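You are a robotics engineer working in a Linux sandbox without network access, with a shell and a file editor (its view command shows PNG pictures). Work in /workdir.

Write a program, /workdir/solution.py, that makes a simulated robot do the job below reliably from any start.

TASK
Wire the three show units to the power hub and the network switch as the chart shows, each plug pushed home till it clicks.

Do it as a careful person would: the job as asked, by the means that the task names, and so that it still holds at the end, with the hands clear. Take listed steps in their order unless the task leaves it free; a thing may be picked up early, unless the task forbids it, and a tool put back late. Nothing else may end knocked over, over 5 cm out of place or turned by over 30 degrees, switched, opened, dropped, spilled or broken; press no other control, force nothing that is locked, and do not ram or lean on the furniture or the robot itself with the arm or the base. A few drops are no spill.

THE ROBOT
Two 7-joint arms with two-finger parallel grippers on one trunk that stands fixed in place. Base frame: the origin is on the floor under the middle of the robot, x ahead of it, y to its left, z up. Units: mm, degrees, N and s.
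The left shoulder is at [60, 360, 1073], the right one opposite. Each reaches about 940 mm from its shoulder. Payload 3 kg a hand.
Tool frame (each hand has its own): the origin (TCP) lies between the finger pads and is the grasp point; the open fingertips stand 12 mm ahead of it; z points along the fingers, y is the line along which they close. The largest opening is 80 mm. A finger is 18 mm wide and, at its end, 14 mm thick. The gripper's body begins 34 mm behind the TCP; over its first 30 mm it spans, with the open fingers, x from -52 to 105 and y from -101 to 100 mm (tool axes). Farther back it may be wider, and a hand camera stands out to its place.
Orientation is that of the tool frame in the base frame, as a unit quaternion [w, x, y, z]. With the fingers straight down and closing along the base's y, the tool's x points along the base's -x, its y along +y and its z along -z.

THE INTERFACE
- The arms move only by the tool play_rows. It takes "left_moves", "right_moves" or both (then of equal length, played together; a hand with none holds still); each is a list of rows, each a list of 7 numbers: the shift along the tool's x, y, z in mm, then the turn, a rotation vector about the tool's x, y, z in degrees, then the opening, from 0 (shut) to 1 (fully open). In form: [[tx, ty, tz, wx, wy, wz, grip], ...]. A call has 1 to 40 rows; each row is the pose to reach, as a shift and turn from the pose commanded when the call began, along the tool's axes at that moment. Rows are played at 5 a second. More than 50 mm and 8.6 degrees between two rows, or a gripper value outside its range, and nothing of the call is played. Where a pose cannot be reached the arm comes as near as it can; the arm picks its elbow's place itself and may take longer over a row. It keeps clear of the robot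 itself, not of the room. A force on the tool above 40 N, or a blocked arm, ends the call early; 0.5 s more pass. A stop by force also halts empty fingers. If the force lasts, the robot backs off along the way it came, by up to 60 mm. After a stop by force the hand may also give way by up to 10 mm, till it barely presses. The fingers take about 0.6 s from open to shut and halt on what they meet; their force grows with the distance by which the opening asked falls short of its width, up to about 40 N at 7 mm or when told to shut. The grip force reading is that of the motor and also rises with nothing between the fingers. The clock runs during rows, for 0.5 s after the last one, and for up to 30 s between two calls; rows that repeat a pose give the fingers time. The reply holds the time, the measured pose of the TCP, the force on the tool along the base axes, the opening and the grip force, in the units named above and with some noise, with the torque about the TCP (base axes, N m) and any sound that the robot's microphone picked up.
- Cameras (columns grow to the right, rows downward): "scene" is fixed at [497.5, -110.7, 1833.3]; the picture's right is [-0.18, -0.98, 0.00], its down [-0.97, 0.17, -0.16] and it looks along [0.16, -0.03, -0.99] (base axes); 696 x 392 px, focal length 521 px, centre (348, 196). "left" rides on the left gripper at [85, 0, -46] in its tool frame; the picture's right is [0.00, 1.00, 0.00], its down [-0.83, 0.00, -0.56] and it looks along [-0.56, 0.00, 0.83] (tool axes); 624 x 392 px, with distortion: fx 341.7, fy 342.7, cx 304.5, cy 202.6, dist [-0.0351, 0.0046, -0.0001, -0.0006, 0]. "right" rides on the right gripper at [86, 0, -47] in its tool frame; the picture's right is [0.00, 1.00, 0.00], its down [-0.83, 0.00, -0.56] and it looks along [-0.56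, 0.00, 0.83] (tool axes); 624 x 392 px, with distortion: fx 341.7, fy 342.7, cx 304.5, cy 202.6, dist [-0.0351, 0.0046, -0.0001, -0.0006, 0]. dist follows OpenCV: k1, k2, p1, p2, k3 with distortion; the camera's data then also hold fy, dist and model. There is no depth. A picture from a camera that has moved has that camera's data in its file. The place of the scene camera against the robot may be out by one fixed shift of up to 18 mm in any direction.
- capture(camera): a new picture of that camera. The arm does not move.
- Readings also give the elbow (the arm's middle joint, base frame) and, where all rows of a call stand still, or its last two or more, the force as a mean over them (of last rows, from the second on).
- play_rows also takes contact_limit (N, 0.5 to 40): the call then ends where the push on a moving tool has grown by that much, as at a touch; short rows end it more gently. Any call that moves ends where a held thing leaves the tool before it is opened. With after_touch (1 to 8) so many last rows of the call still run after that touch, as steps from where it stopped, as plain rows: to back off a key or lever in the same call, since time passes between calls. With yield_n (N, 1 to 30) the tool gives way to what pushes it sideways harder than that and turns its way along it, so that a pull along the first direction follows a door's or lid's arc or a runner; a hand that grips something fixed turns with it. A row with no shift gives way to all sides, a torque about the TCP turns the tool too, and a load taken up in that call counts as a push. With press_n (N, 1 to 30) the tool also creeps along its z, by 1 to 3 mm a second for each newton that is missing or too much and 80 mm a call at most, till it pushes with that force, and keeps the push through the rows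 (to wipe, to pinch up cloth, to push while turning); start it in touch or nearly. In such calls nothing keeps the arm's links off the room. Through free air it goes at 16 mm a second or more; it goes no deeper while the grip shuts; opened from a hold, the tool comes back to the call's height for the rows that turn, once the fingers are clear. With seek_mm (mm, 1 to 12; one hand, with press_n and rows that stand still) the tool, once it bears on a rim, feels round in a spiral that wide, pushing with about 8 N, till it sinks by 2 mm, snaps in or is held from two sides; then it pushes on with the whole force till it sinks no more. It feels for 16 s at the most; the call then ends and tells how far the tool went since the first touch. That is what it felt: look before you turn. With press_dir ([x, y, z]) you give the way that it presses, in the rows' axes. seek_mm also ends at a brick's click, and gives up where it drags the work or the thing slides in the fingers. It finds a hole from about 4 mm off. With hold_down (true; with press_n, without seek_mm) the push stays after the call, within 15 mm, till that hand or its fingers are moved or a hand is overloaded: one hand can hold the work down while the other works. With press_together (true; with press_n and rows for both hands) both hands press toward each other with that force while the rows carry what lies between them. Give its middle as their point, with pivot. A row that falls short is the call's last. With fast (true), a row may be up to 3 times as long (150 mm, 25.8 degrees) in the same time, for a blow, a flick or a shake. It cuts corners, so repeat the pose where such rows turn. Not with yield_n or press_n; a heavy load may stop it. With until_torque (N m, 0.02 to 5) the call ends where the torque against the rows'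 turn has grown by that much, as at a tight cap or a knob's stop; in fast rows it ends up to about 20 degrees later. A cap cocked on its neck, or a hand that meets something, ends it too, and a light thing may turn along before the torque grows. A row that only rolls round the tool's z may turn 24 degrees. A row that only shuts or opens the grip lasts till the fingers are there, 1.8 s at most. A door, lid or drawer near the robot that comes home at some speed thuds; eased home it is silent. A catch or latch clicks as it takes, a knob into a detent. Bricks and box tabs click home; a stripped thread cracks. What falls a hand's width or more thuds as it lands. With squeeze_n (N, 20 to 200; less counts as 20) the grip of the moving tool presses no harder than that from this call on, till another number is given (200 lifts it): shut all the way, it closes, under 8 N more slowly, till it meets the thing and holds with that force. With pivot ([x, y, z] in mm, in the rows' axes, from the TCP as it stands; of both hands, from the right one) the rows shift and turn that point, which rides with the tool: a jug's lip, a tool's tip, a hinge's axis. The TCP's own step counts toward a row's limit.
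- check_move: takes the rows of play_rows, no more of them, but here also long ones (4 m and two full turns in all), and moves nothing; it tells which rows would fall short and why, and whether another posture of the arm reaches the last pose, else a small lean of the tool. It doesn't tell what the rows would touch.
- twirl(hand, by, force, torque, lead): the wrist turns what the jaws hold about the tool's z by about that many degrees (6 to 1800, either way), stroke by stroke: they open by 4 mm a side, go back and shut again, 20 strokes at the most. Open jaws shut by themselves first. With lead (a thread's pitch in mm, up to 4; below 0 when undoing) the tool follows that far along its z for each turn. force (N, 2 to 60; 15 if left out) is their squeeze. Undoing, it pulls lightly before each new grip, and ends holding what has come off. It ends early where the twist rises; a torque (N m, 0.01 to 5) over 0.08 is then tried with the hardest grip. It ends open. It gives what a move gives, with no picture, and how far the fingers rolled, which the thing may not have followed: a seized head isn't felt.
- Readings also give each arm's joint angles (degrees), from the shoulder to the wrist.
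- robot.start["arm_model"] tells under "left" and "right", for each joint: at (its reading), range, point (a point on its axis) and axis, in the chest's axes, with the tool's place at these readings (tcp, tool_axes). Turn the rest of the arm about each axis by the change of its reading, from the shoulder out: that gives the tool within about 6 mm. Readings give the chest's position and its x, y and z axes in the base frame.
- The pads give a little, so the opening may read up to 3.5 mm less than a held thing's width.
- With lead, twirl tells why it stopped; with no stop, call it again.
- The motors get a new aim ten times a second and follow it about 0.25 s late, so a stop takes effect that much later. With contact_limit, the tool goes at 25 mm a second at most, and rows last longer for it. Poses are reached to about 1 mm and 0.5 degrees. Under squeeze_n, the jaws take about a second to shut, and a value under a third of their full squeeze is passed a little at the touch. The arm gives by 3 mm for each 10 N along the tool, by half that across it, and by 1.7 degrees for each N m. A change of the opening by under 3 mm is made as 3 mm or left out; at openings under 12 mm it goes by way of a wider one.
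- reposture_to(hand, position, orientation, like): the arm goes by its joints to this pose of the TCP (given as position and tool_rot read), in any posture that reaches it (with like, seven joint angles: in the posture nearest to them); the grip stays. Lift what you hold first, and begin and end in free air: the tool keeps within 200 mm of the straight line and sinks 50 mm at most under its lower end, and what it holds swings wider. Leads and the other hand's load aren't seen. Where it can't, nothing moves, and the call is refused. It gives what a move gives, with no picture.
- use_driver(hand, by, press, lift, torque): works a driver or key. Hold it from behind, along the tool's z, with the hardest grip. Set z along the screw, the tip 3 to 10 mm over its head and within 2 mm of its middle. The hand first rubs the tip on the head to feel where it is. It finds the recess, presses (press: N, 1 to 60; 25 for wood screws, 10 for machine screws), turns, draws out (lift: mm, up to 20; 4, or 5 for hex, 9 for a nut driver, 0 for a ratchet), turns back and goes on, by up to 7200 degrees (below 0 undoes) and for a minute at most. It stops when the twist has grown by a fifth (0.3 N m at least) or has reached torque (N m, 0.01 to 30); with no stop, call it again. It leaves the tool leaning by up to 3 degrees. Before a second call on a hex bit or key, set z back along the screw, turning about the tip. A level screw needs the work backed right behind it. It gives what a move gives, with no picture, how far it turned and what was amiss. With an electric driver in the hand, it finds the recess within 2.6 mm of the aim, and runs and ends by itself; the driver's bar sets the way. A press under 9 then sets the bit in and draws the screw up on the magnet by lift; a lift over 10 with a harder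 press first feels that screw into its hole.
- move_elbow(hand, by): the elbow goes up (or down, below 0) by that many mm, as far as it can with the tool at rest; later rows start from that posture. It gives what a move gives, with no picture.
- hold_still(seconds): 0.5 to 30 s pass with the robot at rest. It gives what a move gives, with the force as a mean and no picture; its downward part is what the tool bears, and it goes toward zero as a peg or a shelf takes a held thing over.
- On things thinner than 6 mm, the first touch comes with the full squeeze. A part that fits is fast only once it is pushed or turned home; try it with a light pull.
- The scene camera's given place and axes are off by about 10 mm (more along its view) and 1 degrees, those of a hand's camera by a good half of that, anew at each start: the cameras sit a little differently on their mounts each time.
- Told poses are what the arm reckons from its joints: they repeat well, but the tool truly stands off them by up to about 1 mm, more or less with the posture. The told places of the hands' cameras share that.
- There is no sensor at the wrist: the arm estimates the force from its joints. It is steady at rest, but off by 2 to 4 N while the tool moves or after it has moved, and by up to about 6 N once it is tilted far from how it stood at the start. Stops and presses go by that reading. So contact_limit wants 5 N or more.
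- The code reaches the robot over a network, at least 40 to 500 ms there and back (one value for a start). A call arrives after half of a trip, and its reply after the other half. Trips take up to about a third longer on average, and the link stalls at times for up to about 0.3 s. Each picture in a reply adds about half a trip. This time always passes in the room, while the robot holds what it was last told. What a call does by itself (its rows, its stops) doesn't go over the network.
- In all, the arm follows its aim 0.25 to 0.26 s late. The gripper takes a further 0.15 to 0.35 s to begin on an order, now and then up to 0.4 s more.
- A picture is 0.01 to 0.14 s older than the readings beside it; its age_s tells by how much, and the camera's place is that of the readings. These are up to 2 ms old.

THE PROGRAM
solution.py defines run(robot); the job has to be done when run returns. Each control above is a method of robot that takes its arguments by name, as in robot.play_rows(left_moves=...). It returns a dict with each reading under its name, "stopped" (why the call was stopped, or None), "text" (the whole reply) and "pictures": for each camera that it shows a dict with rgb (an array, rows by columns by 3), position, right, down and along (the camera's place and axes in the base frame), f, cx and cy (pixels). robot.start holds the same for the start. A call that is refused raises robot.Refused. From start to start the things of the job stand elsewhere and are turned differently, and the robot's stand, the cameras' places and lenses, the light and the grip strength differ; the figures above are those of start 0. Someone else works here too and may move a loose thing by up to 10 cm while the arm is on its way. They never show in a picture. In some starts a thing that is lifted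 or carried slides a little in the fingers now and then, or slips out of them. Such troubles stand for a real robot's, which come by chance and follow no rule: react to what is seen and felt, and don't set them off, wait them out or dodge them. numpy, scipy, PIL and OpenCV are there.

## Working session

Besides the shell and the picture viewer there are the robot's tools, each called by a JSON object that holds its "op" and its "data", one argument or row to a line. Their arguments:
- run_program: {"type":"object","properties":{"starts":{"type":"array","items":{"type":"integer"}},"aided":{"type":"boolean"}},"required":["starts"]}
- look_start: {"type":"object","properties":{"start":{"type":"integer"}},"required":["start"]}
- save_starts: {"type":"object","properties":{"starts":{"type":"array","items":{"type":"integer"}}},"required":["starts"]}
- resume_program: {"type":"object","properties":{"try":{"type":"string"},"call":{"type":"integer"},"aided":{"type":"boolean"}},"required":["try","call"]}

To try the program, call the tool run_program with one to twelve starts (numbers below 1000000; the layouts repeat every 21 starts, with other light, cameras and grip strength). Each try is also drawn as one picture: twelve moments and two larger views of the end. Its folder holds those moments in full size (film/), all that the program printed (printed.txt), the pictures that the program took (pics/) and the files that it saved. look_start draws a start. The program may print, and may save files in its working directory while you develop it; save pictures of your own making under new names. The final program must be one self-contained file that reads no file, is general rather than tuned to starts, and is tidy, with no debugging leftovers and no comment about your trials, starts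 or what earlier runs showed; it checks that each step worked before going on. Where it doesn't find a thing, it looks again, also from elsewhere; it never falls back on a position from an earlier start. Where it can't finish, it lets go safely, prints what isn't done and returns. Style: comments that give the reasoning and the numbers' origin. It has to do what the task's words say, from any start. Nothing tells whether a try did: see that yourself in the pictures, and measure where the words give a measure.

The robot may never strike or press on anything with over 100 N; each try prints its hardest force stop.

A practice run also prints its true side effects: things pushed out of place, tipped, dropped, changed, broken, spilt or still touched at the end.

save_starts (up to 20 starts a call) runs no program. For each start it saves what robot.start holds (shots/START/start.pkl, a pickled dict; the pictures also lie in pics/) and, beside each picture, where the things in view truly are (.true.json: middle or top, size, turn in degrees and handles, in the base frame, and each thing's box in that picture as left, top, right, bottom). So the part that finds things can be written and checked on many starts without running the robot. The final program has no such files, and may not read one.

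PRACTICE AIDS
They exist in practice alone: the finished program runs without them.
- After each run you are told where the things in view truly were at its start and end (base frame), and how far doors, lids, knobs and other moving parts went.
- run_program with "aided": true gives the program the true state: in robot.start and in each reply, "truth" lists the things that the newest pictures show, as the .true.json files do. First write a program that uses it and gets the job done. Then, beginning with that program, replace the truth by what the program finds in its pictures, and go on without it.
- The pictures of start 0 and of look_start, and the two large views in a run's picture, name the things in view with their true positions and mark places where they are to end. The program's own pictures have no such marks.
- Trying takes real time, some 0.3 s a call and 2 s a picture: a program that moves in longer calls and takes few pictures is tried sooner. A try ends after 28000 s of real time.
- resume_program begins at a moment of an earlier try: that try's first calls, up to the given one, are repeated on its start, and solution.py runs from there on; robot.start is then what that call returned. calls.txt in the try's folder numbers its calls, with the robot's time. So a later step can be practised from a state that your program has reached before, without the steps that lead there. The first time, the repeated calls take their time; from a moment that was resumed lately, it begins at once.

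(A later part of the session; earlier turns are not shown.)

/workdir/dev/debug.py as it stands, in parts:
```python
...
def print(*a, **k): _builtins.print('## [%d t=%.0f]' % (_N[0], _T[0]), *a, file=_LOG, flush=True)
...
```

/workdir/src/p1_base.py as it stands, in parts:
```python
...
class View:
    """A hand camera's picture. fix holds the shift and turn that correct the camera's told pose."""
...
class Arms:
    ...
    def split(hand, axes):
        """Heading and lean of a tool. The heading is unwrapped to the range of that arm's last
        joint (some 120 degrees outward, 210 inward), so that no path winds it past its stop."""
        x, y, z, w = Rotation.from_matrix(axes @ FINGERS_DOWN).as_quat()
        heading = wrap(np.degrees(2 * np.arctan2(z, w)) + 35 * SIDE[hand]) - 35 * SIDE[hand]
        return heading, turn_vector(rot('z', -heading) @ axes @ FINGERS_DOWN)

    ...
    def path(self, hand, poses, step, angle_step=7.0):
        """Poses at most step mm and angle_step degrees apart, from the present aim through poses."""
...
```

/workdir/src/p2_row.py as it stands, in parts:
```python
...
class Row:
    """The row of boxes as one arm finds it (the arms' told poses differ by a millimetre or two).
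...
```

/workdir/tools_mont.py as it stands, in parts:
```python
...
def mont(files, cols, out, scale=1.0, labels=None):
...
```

```bash
cd /workdir && ls && cat src/p1_base.py
```

```text
dev
pics
runs
shots
solution.py
src
start0
tools_mont.py
v
"""Wire three show units to a power hub and a network switch, as the chart shows.

The program finds the row of sockets and calibrates both hand cameras on it. Then, plug by plug,
it surveys the table, measures the chosen plug from three close views, picks it up and pushes it
home till the click is heard. A plug that lies badly is first turned over or laid on a clear spot.
At the end every socket is looked at once more. Units: mm, degrees, N.
"""
from dataclasses import dataclass
from itertools import product

import cv2
import numpy as np
from scipy.optimize import least_squares, minimize
from scipy.spatial.transform import Rotation

# ------------------------------------------------------------------------------------ the job
# The five boxes are screwed down in one row. All sizes in this block were measured in calibrated
# close-up pictures or by touch. Per socket: its offset to the left of the row's middle, and the
# lead that the wiring chart gives it.
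SOCKETS = {
    'hub 5 V': (330, 'black'), 'hub 12 V': (290, 'red'), 'hub 19 V': (250, 'white'),
    'server power': (164, 'red'), 'server network': (116, 'yellow'),
    'node power': (24, 'white'), 'node network': (-24, 'green'),
    'miner power': (-116, 'black'), 'miner network': (-164, 'blue'),
    'switch 1': (-250, 'yellow'), 'switch 2': (-290, 'green'), 'switch 3': (-330, 'blue'),
}
POWER, NETWORK = ('red', 'white', 'black'), ('yellow', 'green', 'blue')
LEADS = POWER + NETWORK
SOCKET_HEIGHT = 33.0
# Solids of the row: offset to the left, half width, from and to behind the faces, height.
BOXES = [(290, 65, 0, 72, 66), (140, 52, 0, 72, 66), (0, 52, 0, 82, 66), (-140, 52, 0, 72, 66),
         (-290, 65, 0, 62, 66), (-140, 24, 20, 68, 79)]                # the last is the miner's fan
TAB_HALF_WIDTH, TAB_LENGTH, TAB_HEIGHT = 11, 22, 5                     # screw tab before each box

# ---------------------------------------------------------------------------------- the robot
HANDS = ('left', 'right')
SIDE = {'left': 1, 'right': -1}
OTHER = {'left': 'right', 'right': 'left'}
FULL_OPENING = 80.0
FINGERS_DOWN = np.diag([-1.0, 1.0, -1.0])
UP = np.array([0.0, 0.0, 1.0])


def rot(axis, angle):
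    return Rotation.from_euler(axis, angle, degrees=True).as_matrix()


def turn(vector):
    return Rotation.from_rotvec(vector, degrees=True).as_matrix()


def turn_vector(matrix):
    return Rotation.from_matrix(matrix).as_rotvec(degrees=True)


def attitude(heading, tilt=0.0, roll=0.0):
    """Axes (ahead, left, up) of a thing that points along heading, its nose raised by tilt."""
    return rot('z', heading) @ rot('y', -tilt) @ rot('x', roll)


def tool_axes(heading=0.0, pitch=0.0, roll=0.0):
    """Fingers down, the camera looking along heading; pitch swings the fingertips forward."""
    return attitude(heading, 0.0, roll) @ rot('y', -pitch) @ FINGERS_DOWN


def wrap(angle):
    return (angle + 180.0) % 360.0 - 180.0


def grid(*axes):
    return np.stack(np.meshgrid(*axes, indexing='ij'), -1).reshape(-1, len(axes)).astype(float)


class GiveUp(Exception):
    """The job cannot be carried on."""


class View:
    """A hand camera's picture. fix holds the shift and turn that correct the camera's told pose."""

    def __init__(self, shot, fix):
        self.shot, self.rgb = shot, shot['rgb']
        told = Rotation.from_matrix(np.array([shot['right'], shot['down'], shot['along']]).T).as_matrix()
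        self.origin = shot['position'] + told @ fix[:3]
        self.axes = told @ turn(fix[3:])

    def project(self, points):
        """Pixels (column, row) of base-frame points; far outside the picture if behind the lens."""
        local = (points - self.origin) @ self.axes
        depth = np.maximum(local[..., 2], 1e-3)
        x, y = local[..., 0] / depth, local[..., 1] / depth
        k1, k2, p1, p2 = self.shot.get('dist', np.zeros(5))[:4]
        r2 = np.minimum(x * x + y * y, 3.0)            # the lens model only holds inside the picture
        gain = 1 + r2 * (k1 + r2 * k2)
        column = self.shot['cx'] + self.shot['f'] * (x * gain + 2 * p1 * x * y + p2 * (r2 + 2 * x * x))
        row = self.shot['cy'] + self.shot.get('fy', self.shot['f']) * (y * gain + p1 * (r2 + 2 * y * y) + 2 * p2 * x * y)
        return np.where(local[..., 2:] > 5, np.clip(np.stack([column, row], -1), -1e4, 1e4), -1e4)

    def shows(self, points):
        pixels = self.project(points)
        return np.all((pixels >= 0) & (pixels <= np.array(self.rgb.shape[1::-1]) - 1), axis=-1)

    def sample(self, image, points):
        """The image's values at a 2-D array of points; zero outside the picture."""
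        return cv2.remap(image, self.project(points).astype(np.float32), None, cv2.INTER_LINEAR)


class Arms:
    """Moves to absolute poses, on top of the robot's relative rows."""

    def __init__(self, robot):
        self.robot, self.reading = robot, robot.start
        self.aim = {hand: self.pose(hand) for hand in HANDS}
        self.opening = {hand: min(self.gap(hand), FULL_OPENING) for hand in HANDS}
        self.camera_fix = {hand: np.zeros(6) for hand in HANDS}

    def pose(self, hand):
        w, x, y, z = self.reading[hand + '_tool_rot']
        return np.array(self.reading[hand + '_position'], float), Rotation.from_quat([x, y, z, w]).as_matrix()

    def gap(self, hand):
        return self.reading[hand + '_finger_gap']

    def look(self, hand):
        view = View(self.robot.capture(camera=hand)['pictures'][hand], self.camera_fix[hand])
        view.hand, view.tool, view.gap = hand, self.pose(hand), self.gap(hand)
        return view

    @staticmethod
    def split(hand, axes):
        """Heading and lean of a tool. The heading is unwrapped to the range of that arm's last
        joint (some 120 degrees outward, 210 inward), so that no path winds it past its stop."""
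        x, y, z, w = Rotation.from_matrix(axes @ FINGERS_DOWN).as_quat()
        heading = wrap(np.degrees(2 * np.arctan2(z, w)) + 35 * SIDE[hand]) - 35 * SIDE[hand]
        return heading, turn_vector(rot('z', -heading) @ axes @ FINGERS_DOWN)

    @staticmethod
    def reach_left(hand, position, axes):
        """Millimetres by which the arm could still stretch at this pose. From the arm model: the
        wrist lies 207 mm behind the TCP and 88 mm off the tool's axis, at most 719 from the shoulder."""
        arm = position - 207 * axes[:, 2] - [60, 360 * SIDE[hand], 1073]
        along = arm @ axes[:, 2]
        return 719 - np.hypot(along, np.sqrt(arm @ arm - along ** 2) - 88)

    def path(self, hand, poses, step, angle_step=7.0):
        """Poses at most step mm and angle_step degrees apart, from the present aim through poses."""
        path, (start, start_axes) = [], self.aim[hand]
        for end, end_axes in poses:
            (h0, lean0), (h1, lean1) = self.split(hand, start_axes), self.split(hand, end_axes)
            angle = np.hypot(h1 - h0, np.linalg.norm(lean1 - lean0))
            count = int(np.ceil(max(np.linalg.norm(end - start) / step, angle / angle_step, 1e-3)))
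            for t in np.arange(1, count + 1) / count:
                axes = rot('z', h0 + t * (h1 - h0)) @ turn(lean0 + t * (lean1 - lean0)) @ FINGERS_DOWN
                path.append((start + t * (end - start), axes))
            start, start_axes = end, end_axes
        return path

    def rows(self, hand, path):
        """Rows for a path. A turn past half a circle keeps its sense, so that rows stay close."""
        origin, frame = self.aim[hand]
        rows, last = [], np.zeros(3)
        for position, axes in path:
            vector = turn_vector(frame.T @ axes)
            if np.linalg.norm(vector - last) > 180:
                vector *= 1 - 360 / np.linalg.norm(vector)
            rows.append([*(frame.T @ (position - origin)), *vector, self.opening[hand] / FULL_OPENING])
            last = vector
        return np.array(rows).tolist()

    def play(self, paths, **options):
        """Play the paths of one or both hands together. True if nothing stopped them."""
        length = max(map(len, paths.values()))
        paths = {hand: path + path[-1:] * (length - len(path)) for hand, path in paths.items()}
        per_call = 24 if length > 40 or not options else 40     # 24 rows turn by under half a circle
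        for first in range(0, length, per_call):
            parts = {hand: path[first:first + per_call] for hand, path in paths.items()}
            moves = {hand + '_moves': self.rows(hand, part) for hand, part in parts.items()}
            self.reading = self.robot.play_rows(**moves, **options)
            for hand, part in parts.items():
                position, axes = self.pose(hand)
                astray = (np.linalg.norm(position - part[-1][0]) > 3
                          or np.linalg.norm(turn_vector(axes.T @ part[-1][1])) > 2)
                cut = self.reading['stopped'] or 'press_n' in options or (astray and 'out of reach' in self.reading['text'])
                self.aim[hand] = (position, axes) if cut else part[-1]
            if self.reading['stopped']:
                return False
        return True

    def go(self, hand, *poses, step=40.0, opening=None, **options):
        """Move through poses, and rest for one row so that the arm settles. True if it arrived."""
        if opening is not None:
            self.opening[hand] = opening
        path = self.path(hand, poses, step)
        done = self.play({hand: path + path[-1:]}, **options)
        return done and np.linalg.norm(self.pose(hand)[0] - poses[-1][0]) < 5

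    def go_both(self, poses):
        paths = {hand: self.path(hand, [pose], 45.0) for hand, pose in poses.items()}
        return self.play({hand: path + path[-1:] for hand, path in paths.items()})

    def grip(self, hand, opening):
        self.opening[hand] = opening
        self.play({hand: [self.aim[hand]] * 2})

    def can_reach(self, hand, *poses):
        rows = self.rows(hand, self.path(hand, poses, 150.0, 30.0))
        try:
            return 'fall short' not in self.robot.check_move(**{hand + '_moves': rows})['text']
        except self.robot.Refused:
            return False
```

```bash
cd /workdir && cat src/p2_row.py && cat dev/debug.py && cat dev/collect.py && cat tools_mont.py
```

```text
# ------------------------------------------------------------- finding the sockets, calibration
class Row:
    """The row of boxes as one arm finds it (the arms' told poses differ by a millimetre or two).
    Its axes: into the sockets, to the left along the row, up. Its origin: on the table, below the
    middle of the line of sockets."""

    def __init__(self, middle, heading=0.0, shifts=None):
        self.heading, self.axes = heading, rot('z', heading)
        self.origin = np.asarray(middle, float) - SOCKET_HEIGHT * UP
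        self.table = self.origin[2]
        shifts = np.zeros((len(SOCKETS), 3)) if shifts is None else shifts
        self.sockets = {name: self.world([0, offset, SOCKET_HEIGHT]) + shift
                        for (name, (offset, _)), shift in zip(SOCKETS.items(), shifts)}

    def world(self, local):
        return self.origin + np.asarray(local, float) @ self.axes.T

    def local(self, points):
        return (points - self.origin) @ self.axes


def socket_template(name, pitch):
    """How a socket looks from ahead, at pitch mm a pixel: a dark hole in a grey bezel."""
    steps = np.arange(-round(11.5 / pitch), round(11.5 / pitch) + 1) * pitch
    y, z = np.meshgrid(steps, -steps)

    def inside(distance):
        return np.clip(0.5 - distance / max(0.8, 2 * pitch), 0, 1)

    if SOCKETS[name][1] in POWER:
        bezel, hole = inside(np.hypot(y, z) - 8.6), inside(np.hypot(y, z) - 3.0)
    else:
        bezel = inside(np.maximum(abs(y) - 10.0, abs(z) - 8.5))
        hole = np.maximum(inside(np.maximum(abs(y) - 6.3, abs(z) - 4.3)),
                          inside(np.maximum(abs(y) - 2.3, abs(z - 6.3) - 0.8)))   # the clip's notch
    face = 1.8 if name.startswith('server') else 0.3           # only the server is lighter than it
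    return (face * (1 - bezel) + bezel * (1 - hole) + 0.25 * hole).astype(np.float32)


def front_picture(view, points):
    """Brightness at points. Blue is left out: in it, the switch is as bright as its bezels."""
    return view.sample(view.rgb, points)[..., :2].mean(-1).astype(np.float32)


def find_row(view):
    """Search upright planes ahead of the camera for the pattern of the twelve sockets.
    Returns the sum of their matches and the middle of the pattern."""
    best = (0.0, None)
    for ahead in np.arange(150.0, 480.0, 6.0):
        ys, zs = np.arange(800.0, -801.0, -1.0), view.origin[2] - np.arange(120.0, 460.0)
        points = np.stack(np.broadcast_arrays(view.origin[0] + ahead, ys[None], zs[:, None]), -1)
        picture = front_picture(view, points)
        picture[::2, ::2] += 6                                  # keeps blank areas from matching
        matches, total = {}, 0.0
        for name, (offset, lead) in SOCKETS.items():
            kind = (lead in POWER, name.startswith('server'))
            if kind not in matches:
                match = cv2.matchTemplate(picture, socket_template(name, 1.0), cv2.TM_CCOEFF_NORMED)
                matches[kind] = cv2.dilate(np.maximum(match - 0.4, 0) / 0.6, np.ones((3, 5)))
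            total = total + matches[kind][:, 330 - offset:matches[kind].shape[1] - 330 - offset]
        _, score, _, (column, row) = cv2.minMaxLoc(total)
        if score > best[0]:
            best = (score, points[row + 12, column + 342])       # + half a template, + half the row
    return best


def find_socket(view, row, name, radius):
    """The pixel of a socket that lies within radius of where it is expected, or None."""
    pitch, centre = 0.25, row.sockets[name]
    sight = centre - view.origin
    steps = np.arange(-round((11.5 + radius) / pitch), round((11.5 + radius) / pitch) + 1) * pitch
    corners = centre + grid([0], [-12, 12], [-12, 12]) @ row.axes.T
    if sight @ row.axes[:, 0] < 0.5 * np.linalg.norm(sight) or not view.shows(corners).all():
        return None
    picture = front_picture(view, centre - steps[None, :, None] * row.axes[:, 1] - steps[:, None, None] * UP)
    match = cv2.matchTemplate(picture, socket_template(name, pitch), cv2.TM_CCOEFF_NORMED)
    _, score, _, (column, line) = cv2.minMaxLoc(match)
    if score < 0.75 or not (0 < column < len(match) - 1 and 0 < line < len(match) - 1):
        return None
    middle = (len(match) - 1) / 2
    return view.project(centre - (column - middle) * pitch * row.axes[:, 1] - (line - middle) * pitch * UP)


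def adjust(views, row, fix, radius):
    """Fit the camera's mount error and the row's pose to the sockets seen in all views.
    Returns the row, the camera's fix and how many sightings agree with them within 0.6 mm."""
    seen = []
    for view in views:
        current = View(view.shot, fix)
        found = {name: find_socket(current, row, name, radius) for name in SOCKETS}
        found = {name: pixel for name, pixel in found.items() if pixel is not None}
        if found:
            seen.append((view.shot, list(found), np.array(list(found.values()))))

    def unpack(x):
        return Row(x[6:9], x[9], np.repeat(x[10:].reshape(5, 3), [3, 2, 2, 2, 3], axis=0))

    def misses(x):
        trial, result = unpack(x), [np.zeros((0, 2))]
        for shot, names, pixels in seen:
            view, points = View(shot, x[:6]), np.array([trial.sockets[name] for name in names])
            result.append((view.project(points) - pixels) * ((points - view.origin) @ view.axes[:, 2:]) / shot['f'])
        return np.concatenate(result)

    def residuals(x):
        # Sightings are good to about 0.3 mm. The mount is told to about 6 mm and 0.6 degrees,
        # and a single box may stand a little off the row.
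        return np.concatenate([misses(x).ravel() / 0.3, x[:3] / 8, x[3:6] / 0.8, (x[6:9] - start[6:9]) / 30,
                               x[9:10] / 5, x[10:] / 0.5])

    start = np.concatenate([fix, row.origin + SOCKET_HEIGHT * UP, [row.heading], np.zeros(15)])
    x = least_squares(residuals, start, loss='soft_l1', x_scale='jac').x
    return unpack(x), x[:6], int(np.sum(np.linalg.norm(misses(x), axis=1) < 0.6))


def locate_row(arms):
    """The middle of the sockets as each hand first sees it, from the start's height. The two
    findings must agree; if they do not, the hands look again from other places."""
    height = np.mean([arms.pose(hand)[0][2] for hand in HANDS])
    for x, y, drop in ((570, 190, 50), (600, 260, 80), (520, 150, 60), (480, 300, 30)):
        arms.go_both({hand: (np.array([x, y * SIDE[hand], max(height - drop, 980.0)]), tool_axes(0, 12))
                      for hand in HANDS})
        found = {hand: find_row(arms.look(hand)) for hand in HANDS}
        scores, middles = zip(*found.values())
        if min(scores) > 2.0 and np.linalg.norm(middles[0] - middles[1]) < 45:
            return dict(zip(HANDS, middles))
    raise GiveUp('the row of boxes was not found')


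def calibrate(arms, hand, middle):
    """Look at the sockets with the hand turned about all three axes, which tells the camera's place
    on the hand. Poses: before the faces, outward, above the table; heading, pitch, roll."""
    far = [(140, 230, 170, 0, 15, 0), (120, 300, 140, -30, 15, 0), (120, 150, 140, 35, 10, 0)]
    near = [(70, 120, 105, -15, 20, 0), (85, 150, 105, 0, 22, -20), (85, 230, 105, 0, 22, 20),
            (55, 230, 95, 0, 0, 0), (50, 290, 85, 0, 15, 0)]
    spare = [(100, 200, 120, 20, 15, 10), (100, 260, 120, -20, 5, -10), (60, 170, 90, 0, 15, 0),
             (130, 100, 130, 0, 20, 0)]
    side, row, views = SIDE[hand], Row(middle), []
    for batch, radii in ((far, (14, 5)), (near, (7, 3)), (spare, (7, 3))):
        for before, outward, above, heading, pitch, roll in batch:
            arms.go(hand, (row.world([-before, side * outward, above]),
                           tool_axes(row.heading + side * heading, pitch, side * roll)))
            views.append(arms.look(hand))
        for radius in radii:
            row, arms.camera_fix[hand], agreeing = adjust(views, row, arms.camera_fix[hand], radius)
        if batch is not far and agreeing >= 24:
            return row
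    raise GiveUp(f'the {hand} camera could not be calibrated')


# ======== development harness (not part of the final program)
import pickle as _pickle, sys as _sys, time as _time, builtins as _builtins
_LOG = open('log.txt', 'w'); _VIEWS = []; _N = [0]; _T = [0.0]; _T0 = _time.time()
def print(*a, **k): _builtins.print('## [%d t=%.0f]' % (_N[0], _T[0]), *a, file=_LOG, flush=True)
class _Spy:
    def __init__(s, r): s._r = r; s.start = r.start; s.Refused = r.Refused
    def __getattr__(s, name):
        def call(**k):
            _N[0] += 1
            who = [f for f in (_sys._getframe(i).f_code.co_name for i in range(1, 5)) if f not in ('go', 'play', 'grip', 'look', 'go_both', 'can_reach', '<dictcomp>', '<listcomp>', '<genexpr>')][:1]
            r = getattr(s._r, name)(**k); _T[0] = r.get('t', _T[0]); s.truth = r.get('truth')
            if name == 'capture':
                _builtins.print(_N[0], 'pic', k['camera'], who[0], file=_LOG, flush=True)
            else:
                hs = [h for h in HANDS if h + '_moves' in k] or [k.get('hand', 'left')]; h = hs[0]
                ex = [l[:150] if 'as much as was asked' not in l else 'touch' for l in r['text'].split('\n') if not l.startswith(('left_', 'right_', 'chest', 't:')) and 'joints allow' not in l]
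                o = {a: b for a, b in k.items() if 'moves' not in a and a not in ('press_dir', 'pivot')}
                if name == 'check_move': _builtins.print(_N[0], 'check', h, ex, file=_LOG, flush=True)
                else: _builtins.print(_N[0], who[0] if who else '', '+'.join(hs), o or '', 't', r['t'], r[h + '_position'], 'F', r[h + '_wrist_force'], 'gap', r[h + '_finger_gap'], ex or '', file=_LOG, flush=True)
            return r
        return call
_look = Arms.look
def _spy_look(self, hand):
    v = _look(self, hand); v.n = _N[0]
    _VIEWS.append(dict(n=_N[0], hand=hand, shot={k: x for k, x in v.shot.items() if k != 'rgb'}, fix=self.camera_fix[hand].copy(), tool=v.tool, gap=v.gap,
                       who=_sys._getframe(1).f_code.co_name, truth=self.robot.truth, tag=getattr(self, 'tag', None)))
    return v
Arms.look = _spy_look
_ROWS = {}; _calibrate = calibrate
def calibrate(arms, hand, middle):
    r = _calibrate(arms, hand, middle); _ROWS[hand] = (r.origin + [0, 0, SOCKET_HEIGHT], r.heading); print('row', hand, r.origin.round(1), round(r.heading, 2), arms.camera_fix[hand].round(2)); return r
_run = run
def run(robot):
    spy = _Spy(robot)
    try: _run(spy)
    finally:
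        _pickle.dump(dict(views=_VIEWS, rows=_ROWS, extra=globals().get('_EXTRA')), open('log.pkl', 'wb'))
        print('END real %.0f cpu %.0f' % (_time.time() - _T0, _time.process_time()))
def run(robot):
    arms = Arms(robot); mids = locate_row(arms); rows = {}
    def over(h, y): return rows[h].world([-204, y, 207]), tool_axes(rows[h].heading, -5)
    for h in HANDS:
        arms.go(OTHER[h], (np.array([560, mids[h][1] - SIDE[h] * 440, 980.]), tool_axes(0, 0)))
        rows[h] = calibrate(arms, h, mids[h])
    plugs = {}
    for yl, yr in ((140, -420), (420, -140)):
        arms.go_both({'left': over('left', yl), 'right': over('right', yr)})
        for h in HANDS:
            arms.tag = 'over'; arms.look(h)
            for t in robot.truth:
                if 'plug' in t['name']: plugs[(t['name'], t['centre'][1] // 30)] = t
    rng = np.random.default_rng(int(robot.start['left_position'][0] * 10))
    plugs = list(plugs.values())
    for h in HANDS:
        mine = [t for t in plugs if (t['centre'][1] > mids[h][1]) == (h == 'left')]
        mine.sort(key=lambda t: -(t['name'][:3] in ('bla', 'whi')) * 0.4 - rng.random() - (t['centre'][0] > 770))
        arms.go(OTHER[h], over(OTHER[h], -SIDE[h] * 420))
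        for t in mine[:3]:
            same = [u['centre'][1] for u in plugs if u['name'] == t['name']]
            head = 90 if t['centre'][1] >= max(same) else -90
            c = np.array(t['centre']); A = attitude(head)
            arms.tag = t
            for (dx, dy, dz, pitch) in [(-5, 55, 100, 12), (-5, -55, 100, 12), (55, 0, 85, -18)]:
                p = c + A @ [dx, dy, dz]; p[0] = min(p[0], 790)
                arms.go(h, (p, tool_axes(head, pitch)), opening=80); arms.look(h)
import sys, cv2, numpy as np
def mont(files, cols, out, scale=1.0, labels=None):
    ims=[cv2.imread(f) if isinstance(f,str) else f for f in files]
    if scale!=1: ims=[cv2.resize(i,None,fx=scale,fy=scale,interpolation=cv2.INTER_CUBIC if scale>1 else cv2.INTER_AREA) for i in ims]
    h=max(i.shape[0] for i in ims); w=max(i.shape[1] for i in ims)
    rows=(len(ims)+cols-1)//cols
    M=np.zeros((rows*h,cols*w,3),np.uint8)
    for k,i in enumerate(ims):
        i=i.copy()
        if labels: cv2.putText(i,str(labels[k]),(3,14),0,0.5,(0,255,255),1)
        M[k//cols*h:k//cols*h+i.shape[0],k%cols*w:k%cols*w+i.shape[1]]=i
    cv2.imwrite(out,M)
```

```bash
cd /workdir && ls runs runs/008_start0 runs/008_start0/pics | head -120 && python3 -c "
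import pickle
d=pickle.load(open('runs/008_start0/log.pkl','rb'))
print(d['rows'])
for v in d['views']:
    print(v['n'],v['hand'],v['who'],v['tag'] if v['tag'] in (None,'over') else v['tag']['name'], v['tool'][0].round(0), len(v['truth'] or []))
print(d['views'][-1]['truth'])
"
```

```text
runs:
003_start0
004_start0
004_start16
004_start8
005_start0
006_start0
007_start0
007_start18
008_start0
008_start10
008_start17
008_start18
008_start2
008_start6
008_start8
008_start9

runs/008_start0:
calls.txt
film
film.png
log.pkl
log.txt
pics
printed.txt
solution.py

runs/008_start0/pics:
000_left.json
000_left.png
000_right.json
000_right.png
000_scene.json
000_scene.png
002_left.json
002_left.png
003_right.json
003_right.png
008_left.json
008_left.png
010_left.json
010_left.png
013_left.json
013_left.png
015_left.json
015_left.png
017_left.json
017_left.png
020_left.json
020_left.png
022_left.json
022_left.png
024_left.json
024_left.png
028_right.json
028_right.png
030_right.json
030_right.png
033_right.json
033_right.png
035_right.json
035_right.png
037_right.json
037_right.png
040_right.json
040_right.png
042_right.json
042_right.png
044_right.json
044_right.png
047_left.json
047_left.png
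048_right.json
048_right.png
050_left.json
050_left.png
051_right.json
051_right.png
055_left.json
055_left.png
057_left.json
057_left.png
059_left.json
059_left.png
062_left.json
062_left.png
064_left.json
064_left.png
066_left.json
066_left.png
069_left.json
069_left.png
071_left.json
071_left.png
073_left.json
073_left.png
077_right.json
077_right.png
079_right.json
079_right.png
082_right.json
082_right.png
086_right.json
086_right.png
088_right.json
088_right.png
090_right.json
090_right.png
093_right.json
093_right.png
095_right.json
095_right.png
097_right.json
097_right.png
{'left': (array([ 800.01642969, -100.37412589,  772.37608303]), np.float64(0.007333460453729188)), 'right': (array([800.57225148, -99.54785466, 774.55485079]), np.float64(0.00574347891602169))}
2 left locate_row None [570. 190. 991.] 16
3 right locate_row None [ 570. -190.  991.] 16
6 left calibrate None [673. 132. 900.] 16
8 left calibrate None [694. 202. 871.] 16
10 left calibrate None [693.  52. 871.] 16
12 left calibrate None [731.  19. 843.] 16
14 left calibrate None [715.  50. 843.] 16
16 left calibrate None [715. 130. 842.] 16
18 left calibrate None [745. 130. 833.] 16
20 left calibrate None [750. 190. 823.] 16
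23 right calibrate None [ 667. -338.  903.] 16
25 right calibrate None [ 688. -407.  873.] 16
27 right calibrate None [ 688. -257.  873.] 16
29 right calibrate None [ 732. -219.  842.] 16
31 right calibrate None [ 717. -248.  841.] 16
33 right calibrate None [ 716. -327.  842.] 16
35 right calibrate None [ 746. -328.  832.] 16
37 right calibrate None [ 750. -389.  822.] 16
39 left run over [596.  40. 946.] 16
40 right run over [ 597. -520.  948.] 16
42 left run over [596. 320. 946.] 16
43 right run over [ 597. -240.  949.] 16
46 left run red power plug [609. 305. 845.] 16
48 left run red power plug [719. 305. 845.] 16
50 left run red power plug [665. 365. 830.] 16
52 left run yellow network plug [607.  19. 846.] 16
54 left run yellow network plug [717.  19. 846.] 16
56 left run yellow network plug [662.  80. 832.] 16
58 left run white power plug [709. 276. 845.] 16
60 left run white power plug [790. 276. 845.] 16
62 left run white power plug [764. 336. 830.] 16
65 right run blue network plug [ 527. -191.  846.] 16
67 right run blue network plug [ 637. -191.  847.] 16
69 right run blue network plug [ 582. -131.  832.] 16
72 right run blue network plug [ 743. -523.  846.] 16
74 right run blue network plug [ 633. -523.  846.] 16
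76 right run blue network plug [ 688. -583.  831.] 16
78 right run black power plug [ 664. -380.  845.] 16
80 right run black power plug [ 553. -380.  844.] 16
82 right run black power plug [ 609. -441.  830.] 16
[{'name': 'red power lead', 'centre': [715.0, 140.0, 744.0], 'corners': [[668.0, 291.0, 745.0], [668.0, 291.0, 745.0], [753.0, -12.0, 745.0], [753.0, -12.0, 745.0]], 'top_z': 747.0}, {'name': 'red power plug', 'centre': [664.0, 310.0, 745.0], 'size': [10.0, 10.0, 44.0], 'yaw': 12.0, 'tilt': 90, 'foot_top_z': [739.0, 751.0]}, {'name': 'red power plug', 'centre': [756.0, -32.0, 745.0], 'size': [10.0, 10.0, 44.0], 'yaw': -173.0, 'tilt': 90, 'foot_top_z': [739.0, 751.0]}, {'name': 'blue network lead', 'centre': [642.0, -355.0, 744.0], 'corners': [[590.0, -206.0, 747.0], [590.0, -206.0, 747.0], [683.0, -507.0, 746.0], [683.0, -507.0, 746.0]], 'top_z': 747.0}, {'name': 'blue network plug', 'centre': [688.0, -528.0, 746.0], 'size': [14.0, 13.0, 47.0], 'yaw': -168.0, 'tilt': 90, 'foot_top_z': [740.0, 753.0]}, {'name': 'blue network plug', 'centre': [582.0, -186.0, 747.0], 'size': [14.0, 13.0, 47.0], 'yaw': 23.0, 'tilt': 88, 'foot_top_z': [740.0, 754.0]}, {'name': 'white power lead', 'centre': [713.0, 102.0, 744.0], 'corners': [[761.0, 261.0, 745.0], [659.0, -55.0, 748.0], [659.0, -55.0, 748.0], [761.0, 261.0, 745.0]], 'top_z': 750.0}, {'name': 'white power plug', 'centre': [652.0, -73.0, 746.0], 'size': [10.0, 10.0, 44.0], 'yaw': 162.0, 'tilt': 85, 'foot_top_z': [738.0, 755.0]}, {'name': 'white power plug', 'centre': [764.0, 281.0, 745.0], 'size': [10.0, 10.0, 44.0], 'yaw': -10.0, 'tilt': 90, 'foot_top_z': [739.0, 751.0]}, {'name': 'yellow network lead', 'centre': [731.0, -223.0, 744.0], 'corners': [[669.0, 4.0, 746.0], [669.0, 4.0, 746.0], [766.0, -454.0, 746.0], [766.0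, -454.0, 746.0]], 'top_z': 747.0}, {'name': 'yellow network plug', 'centre': [662.0, 24.0, 746.0], 'size': [14.0, 13.0, 47.0], 'yaw': 17.0, 'tilt': 90, 'foot_top_z': [740.0, 753.0]}, {'name': 'yellow network plug', 'centre': [767.0, -475.0, 746.0], 'size': [14.0, 13.0, 47.0], 'yaw': -178.0, 'tilt': 90, 'foot_top_z': [740.0, 753.0]}, {'name': 'black power lead', 'centre': [626.0, -93.0, 742.0], 'corners': [[633.0, 182.0, 745.0], [609.0, -366.0, 745.0], [609.0, -366.0, 745.0], [633.0, 182.0, 745.0]], 'top_z': 745.0}, {'name': 'black power plug', 'centre': [634.0, 201.0, 745.0], 'size': [10.0, 10.0, 44.0], 'yaw': -2.0, 'tilt': 90, 'foot_top_z': [740.0, 750.0]}, {'name': 'black power plug', 'centre': [609.0, -386.0, 745.0], 'size': [10.0, 10.0, 44.0], 'yaw': 179.0, 'tilt': 90, 'foot_top_z': [740.0, 750.0]}, {'name': 'green network lead', 'centre': [736.0, -307.0, 743.0], 'corners': [[744.0, -122.0, 746.0], [732.0, -493.0, 746.0], [732.0, -493.0, 746.0], [744.0, -122.0, 746.0]], 'top_z': 746.0}]
```

```bash
cd /workdir && head -20 runs/008_start0/calls.txt && head -20 runs/008_start0/log.txt && cat > dev/data.py <<'EOF'
"""Load a run's views with the production classes."""
import pickle, glob, os, sys, numpy as np, cv2
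from PIL import Image
def prod(parts=('p1_base','p2_row','p3_see','p4_plan','p5_job')):
    g = {'__name__': 'prod'}
    import types
    m = types.ModuleType('prod'); sys.modules['prod'] = m
    for p in parts:
        f = f'/workdir/src/{p}.py'
        if os.path.exists(f): exec(compile(open(f).read(), f, 'exec'), m.__dict__)
    return m
def load(P, run):
    d = pickle.load(open(f'/workdir/runs/{run}/log.pkl', 'rb'))
    pics = [f for f in sorted(glob.glob(f'/workdir/runs/{run}/pics/*.png'), key=lambda f: int(os.path.basename(f).split('_')[0])) if not os.path.basename(f).startswith('000')]
    assert len(pics) == len(d['views']), (len(pics), len(d['views']))
    views = []
    for v, f in zip(d['views'], pics):
        shot = dict(v['shot'], rgb=np.array(Image.open(f).convert('RGB')))
        w = P.View(shot, v['fix']); w.__dict__.update({k: v[k] for k in ('hand', 'tool', 'gap', 'who', 'truth', 'tag', 'n')}); w.file = f
        views.append(w)
    rows = {h: P.Row(*r) for h, r in d['rows'].items()}
    return views, rows, d.get('extra')
EOF
cat > dev/t1.py <<'EOF'
import sys; sys.path[:0]=['/workdir','/workdir/dev']
from data import *; from tools_mont import mont
P=prod()
ims=[]
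for s in (0,9):
    views,rows,_=load(P,f'008_start{s}')
    ims+=[v.rgb[::-1,::-1,::-1].copy() for v in views if v.tag=='over']
mont(ims,2,'v/a.png')
EOF
python3 dev/t1.py
```

```text
1 1.6 s play_rows
2 1.6 s capture
3 5.8 s capture
4 12.4 s play_rows
5 13.9 s play_rows
6 14.0 s capture
7 15.8 s play_rows
8 15.8 s capture
9 18.6 s play_rows
10 18.7 s capture
11 21.6 s play_rows
12 21.7 s capture
13 23.2 s play_rows
14 23.3 s capture
15 25.3 s play_rows
16 25.3 s capture
17 27.1 s play_rows
18 27.2 s capture
19 28.6 s play_rows
20 28.7 s capture
1 call left+right  t 1.6 [570.0, 189.8, 991.4] F [0.8, 0.2, 0.2] gap 79.9 
2 pic left call
3 pic right call
4 call right  t 12.4 [559.8, -538.0, 980.0] F [-3.5, -0.6, -0.4] gap 79.9 
5 call left  t 13.9 [673.3, 132.0, 900.2] F [0.2, 0.8, 0.6] gap 79.9 
6 pic left call
7 call left  t 15.8 [693.6, 202.3, 871.1] F [-0.3, -0.4, 0.0] gap 79.9 
8 pic left call
9 call left  t 18.6 [693.3, 51.5, 871.0] F [0.9, 1.4, -0.3] gap 79.9 
10 pic left call
11 call left  t 21.6 [730.6, 19.4, 843.0] F [-0.5, 0.6, 2.2] gap 79.9 
12 pic left call
13 call left  t 23.2 [714.9, 50.4, 843.3] F [0.7, -0.9, 0.7] gap 79.9 
14 pic left call
15 call left  t 25.3 [715.3, 129.7, 842.5] F [0.1, -0.2, 1.4] gap 79.9 
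16 pic left call
17 call left  t 27.1 [744.9, 129.9, 833.3] F [-0.1, -0.5, 0.7] gap 79.9 
18 pic left call
19 call left  t 28.6 [750.4, 189.7, 822.9] F [-0.7, -0.6, 0.5] gap 79.9 
20 pic left call
```

View /workdir/v/a.png

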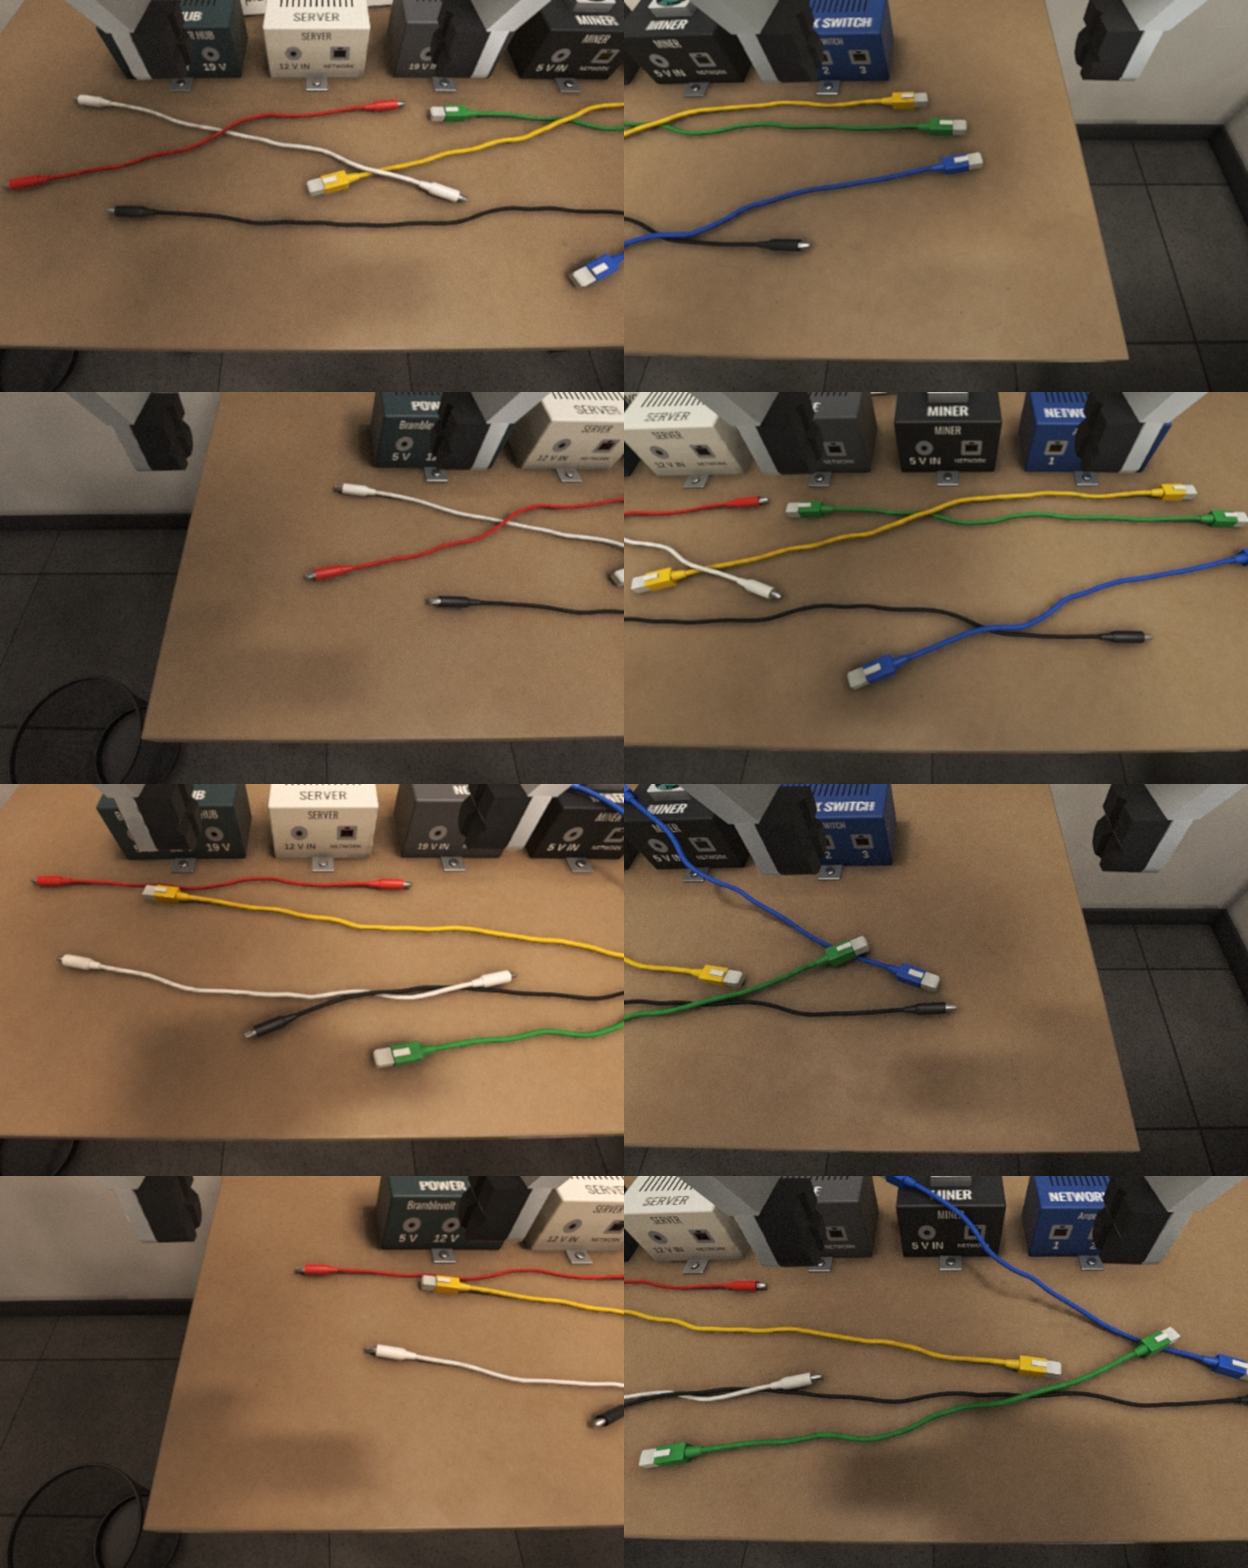

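```bash
cd /workdir && cat > dev/t1.py <<'EOF'
import sys; sys.path[:0]=['/workdir','/workdir/dev']
from data import *; from tools_mont import mont
P=prod()
ims=[]
for s in (0,6):
    views,rows,_=load(P,f'008_start{s}')
    ims+=[v.rgb[::-1,::-1,::-1].copy() for v in views if isinstance(v.tag,dict)][3:15]
mont(ims,3,'v/a.png',0.75)
EOF
python3 dev/t1.py
```

```text
(no output)
```

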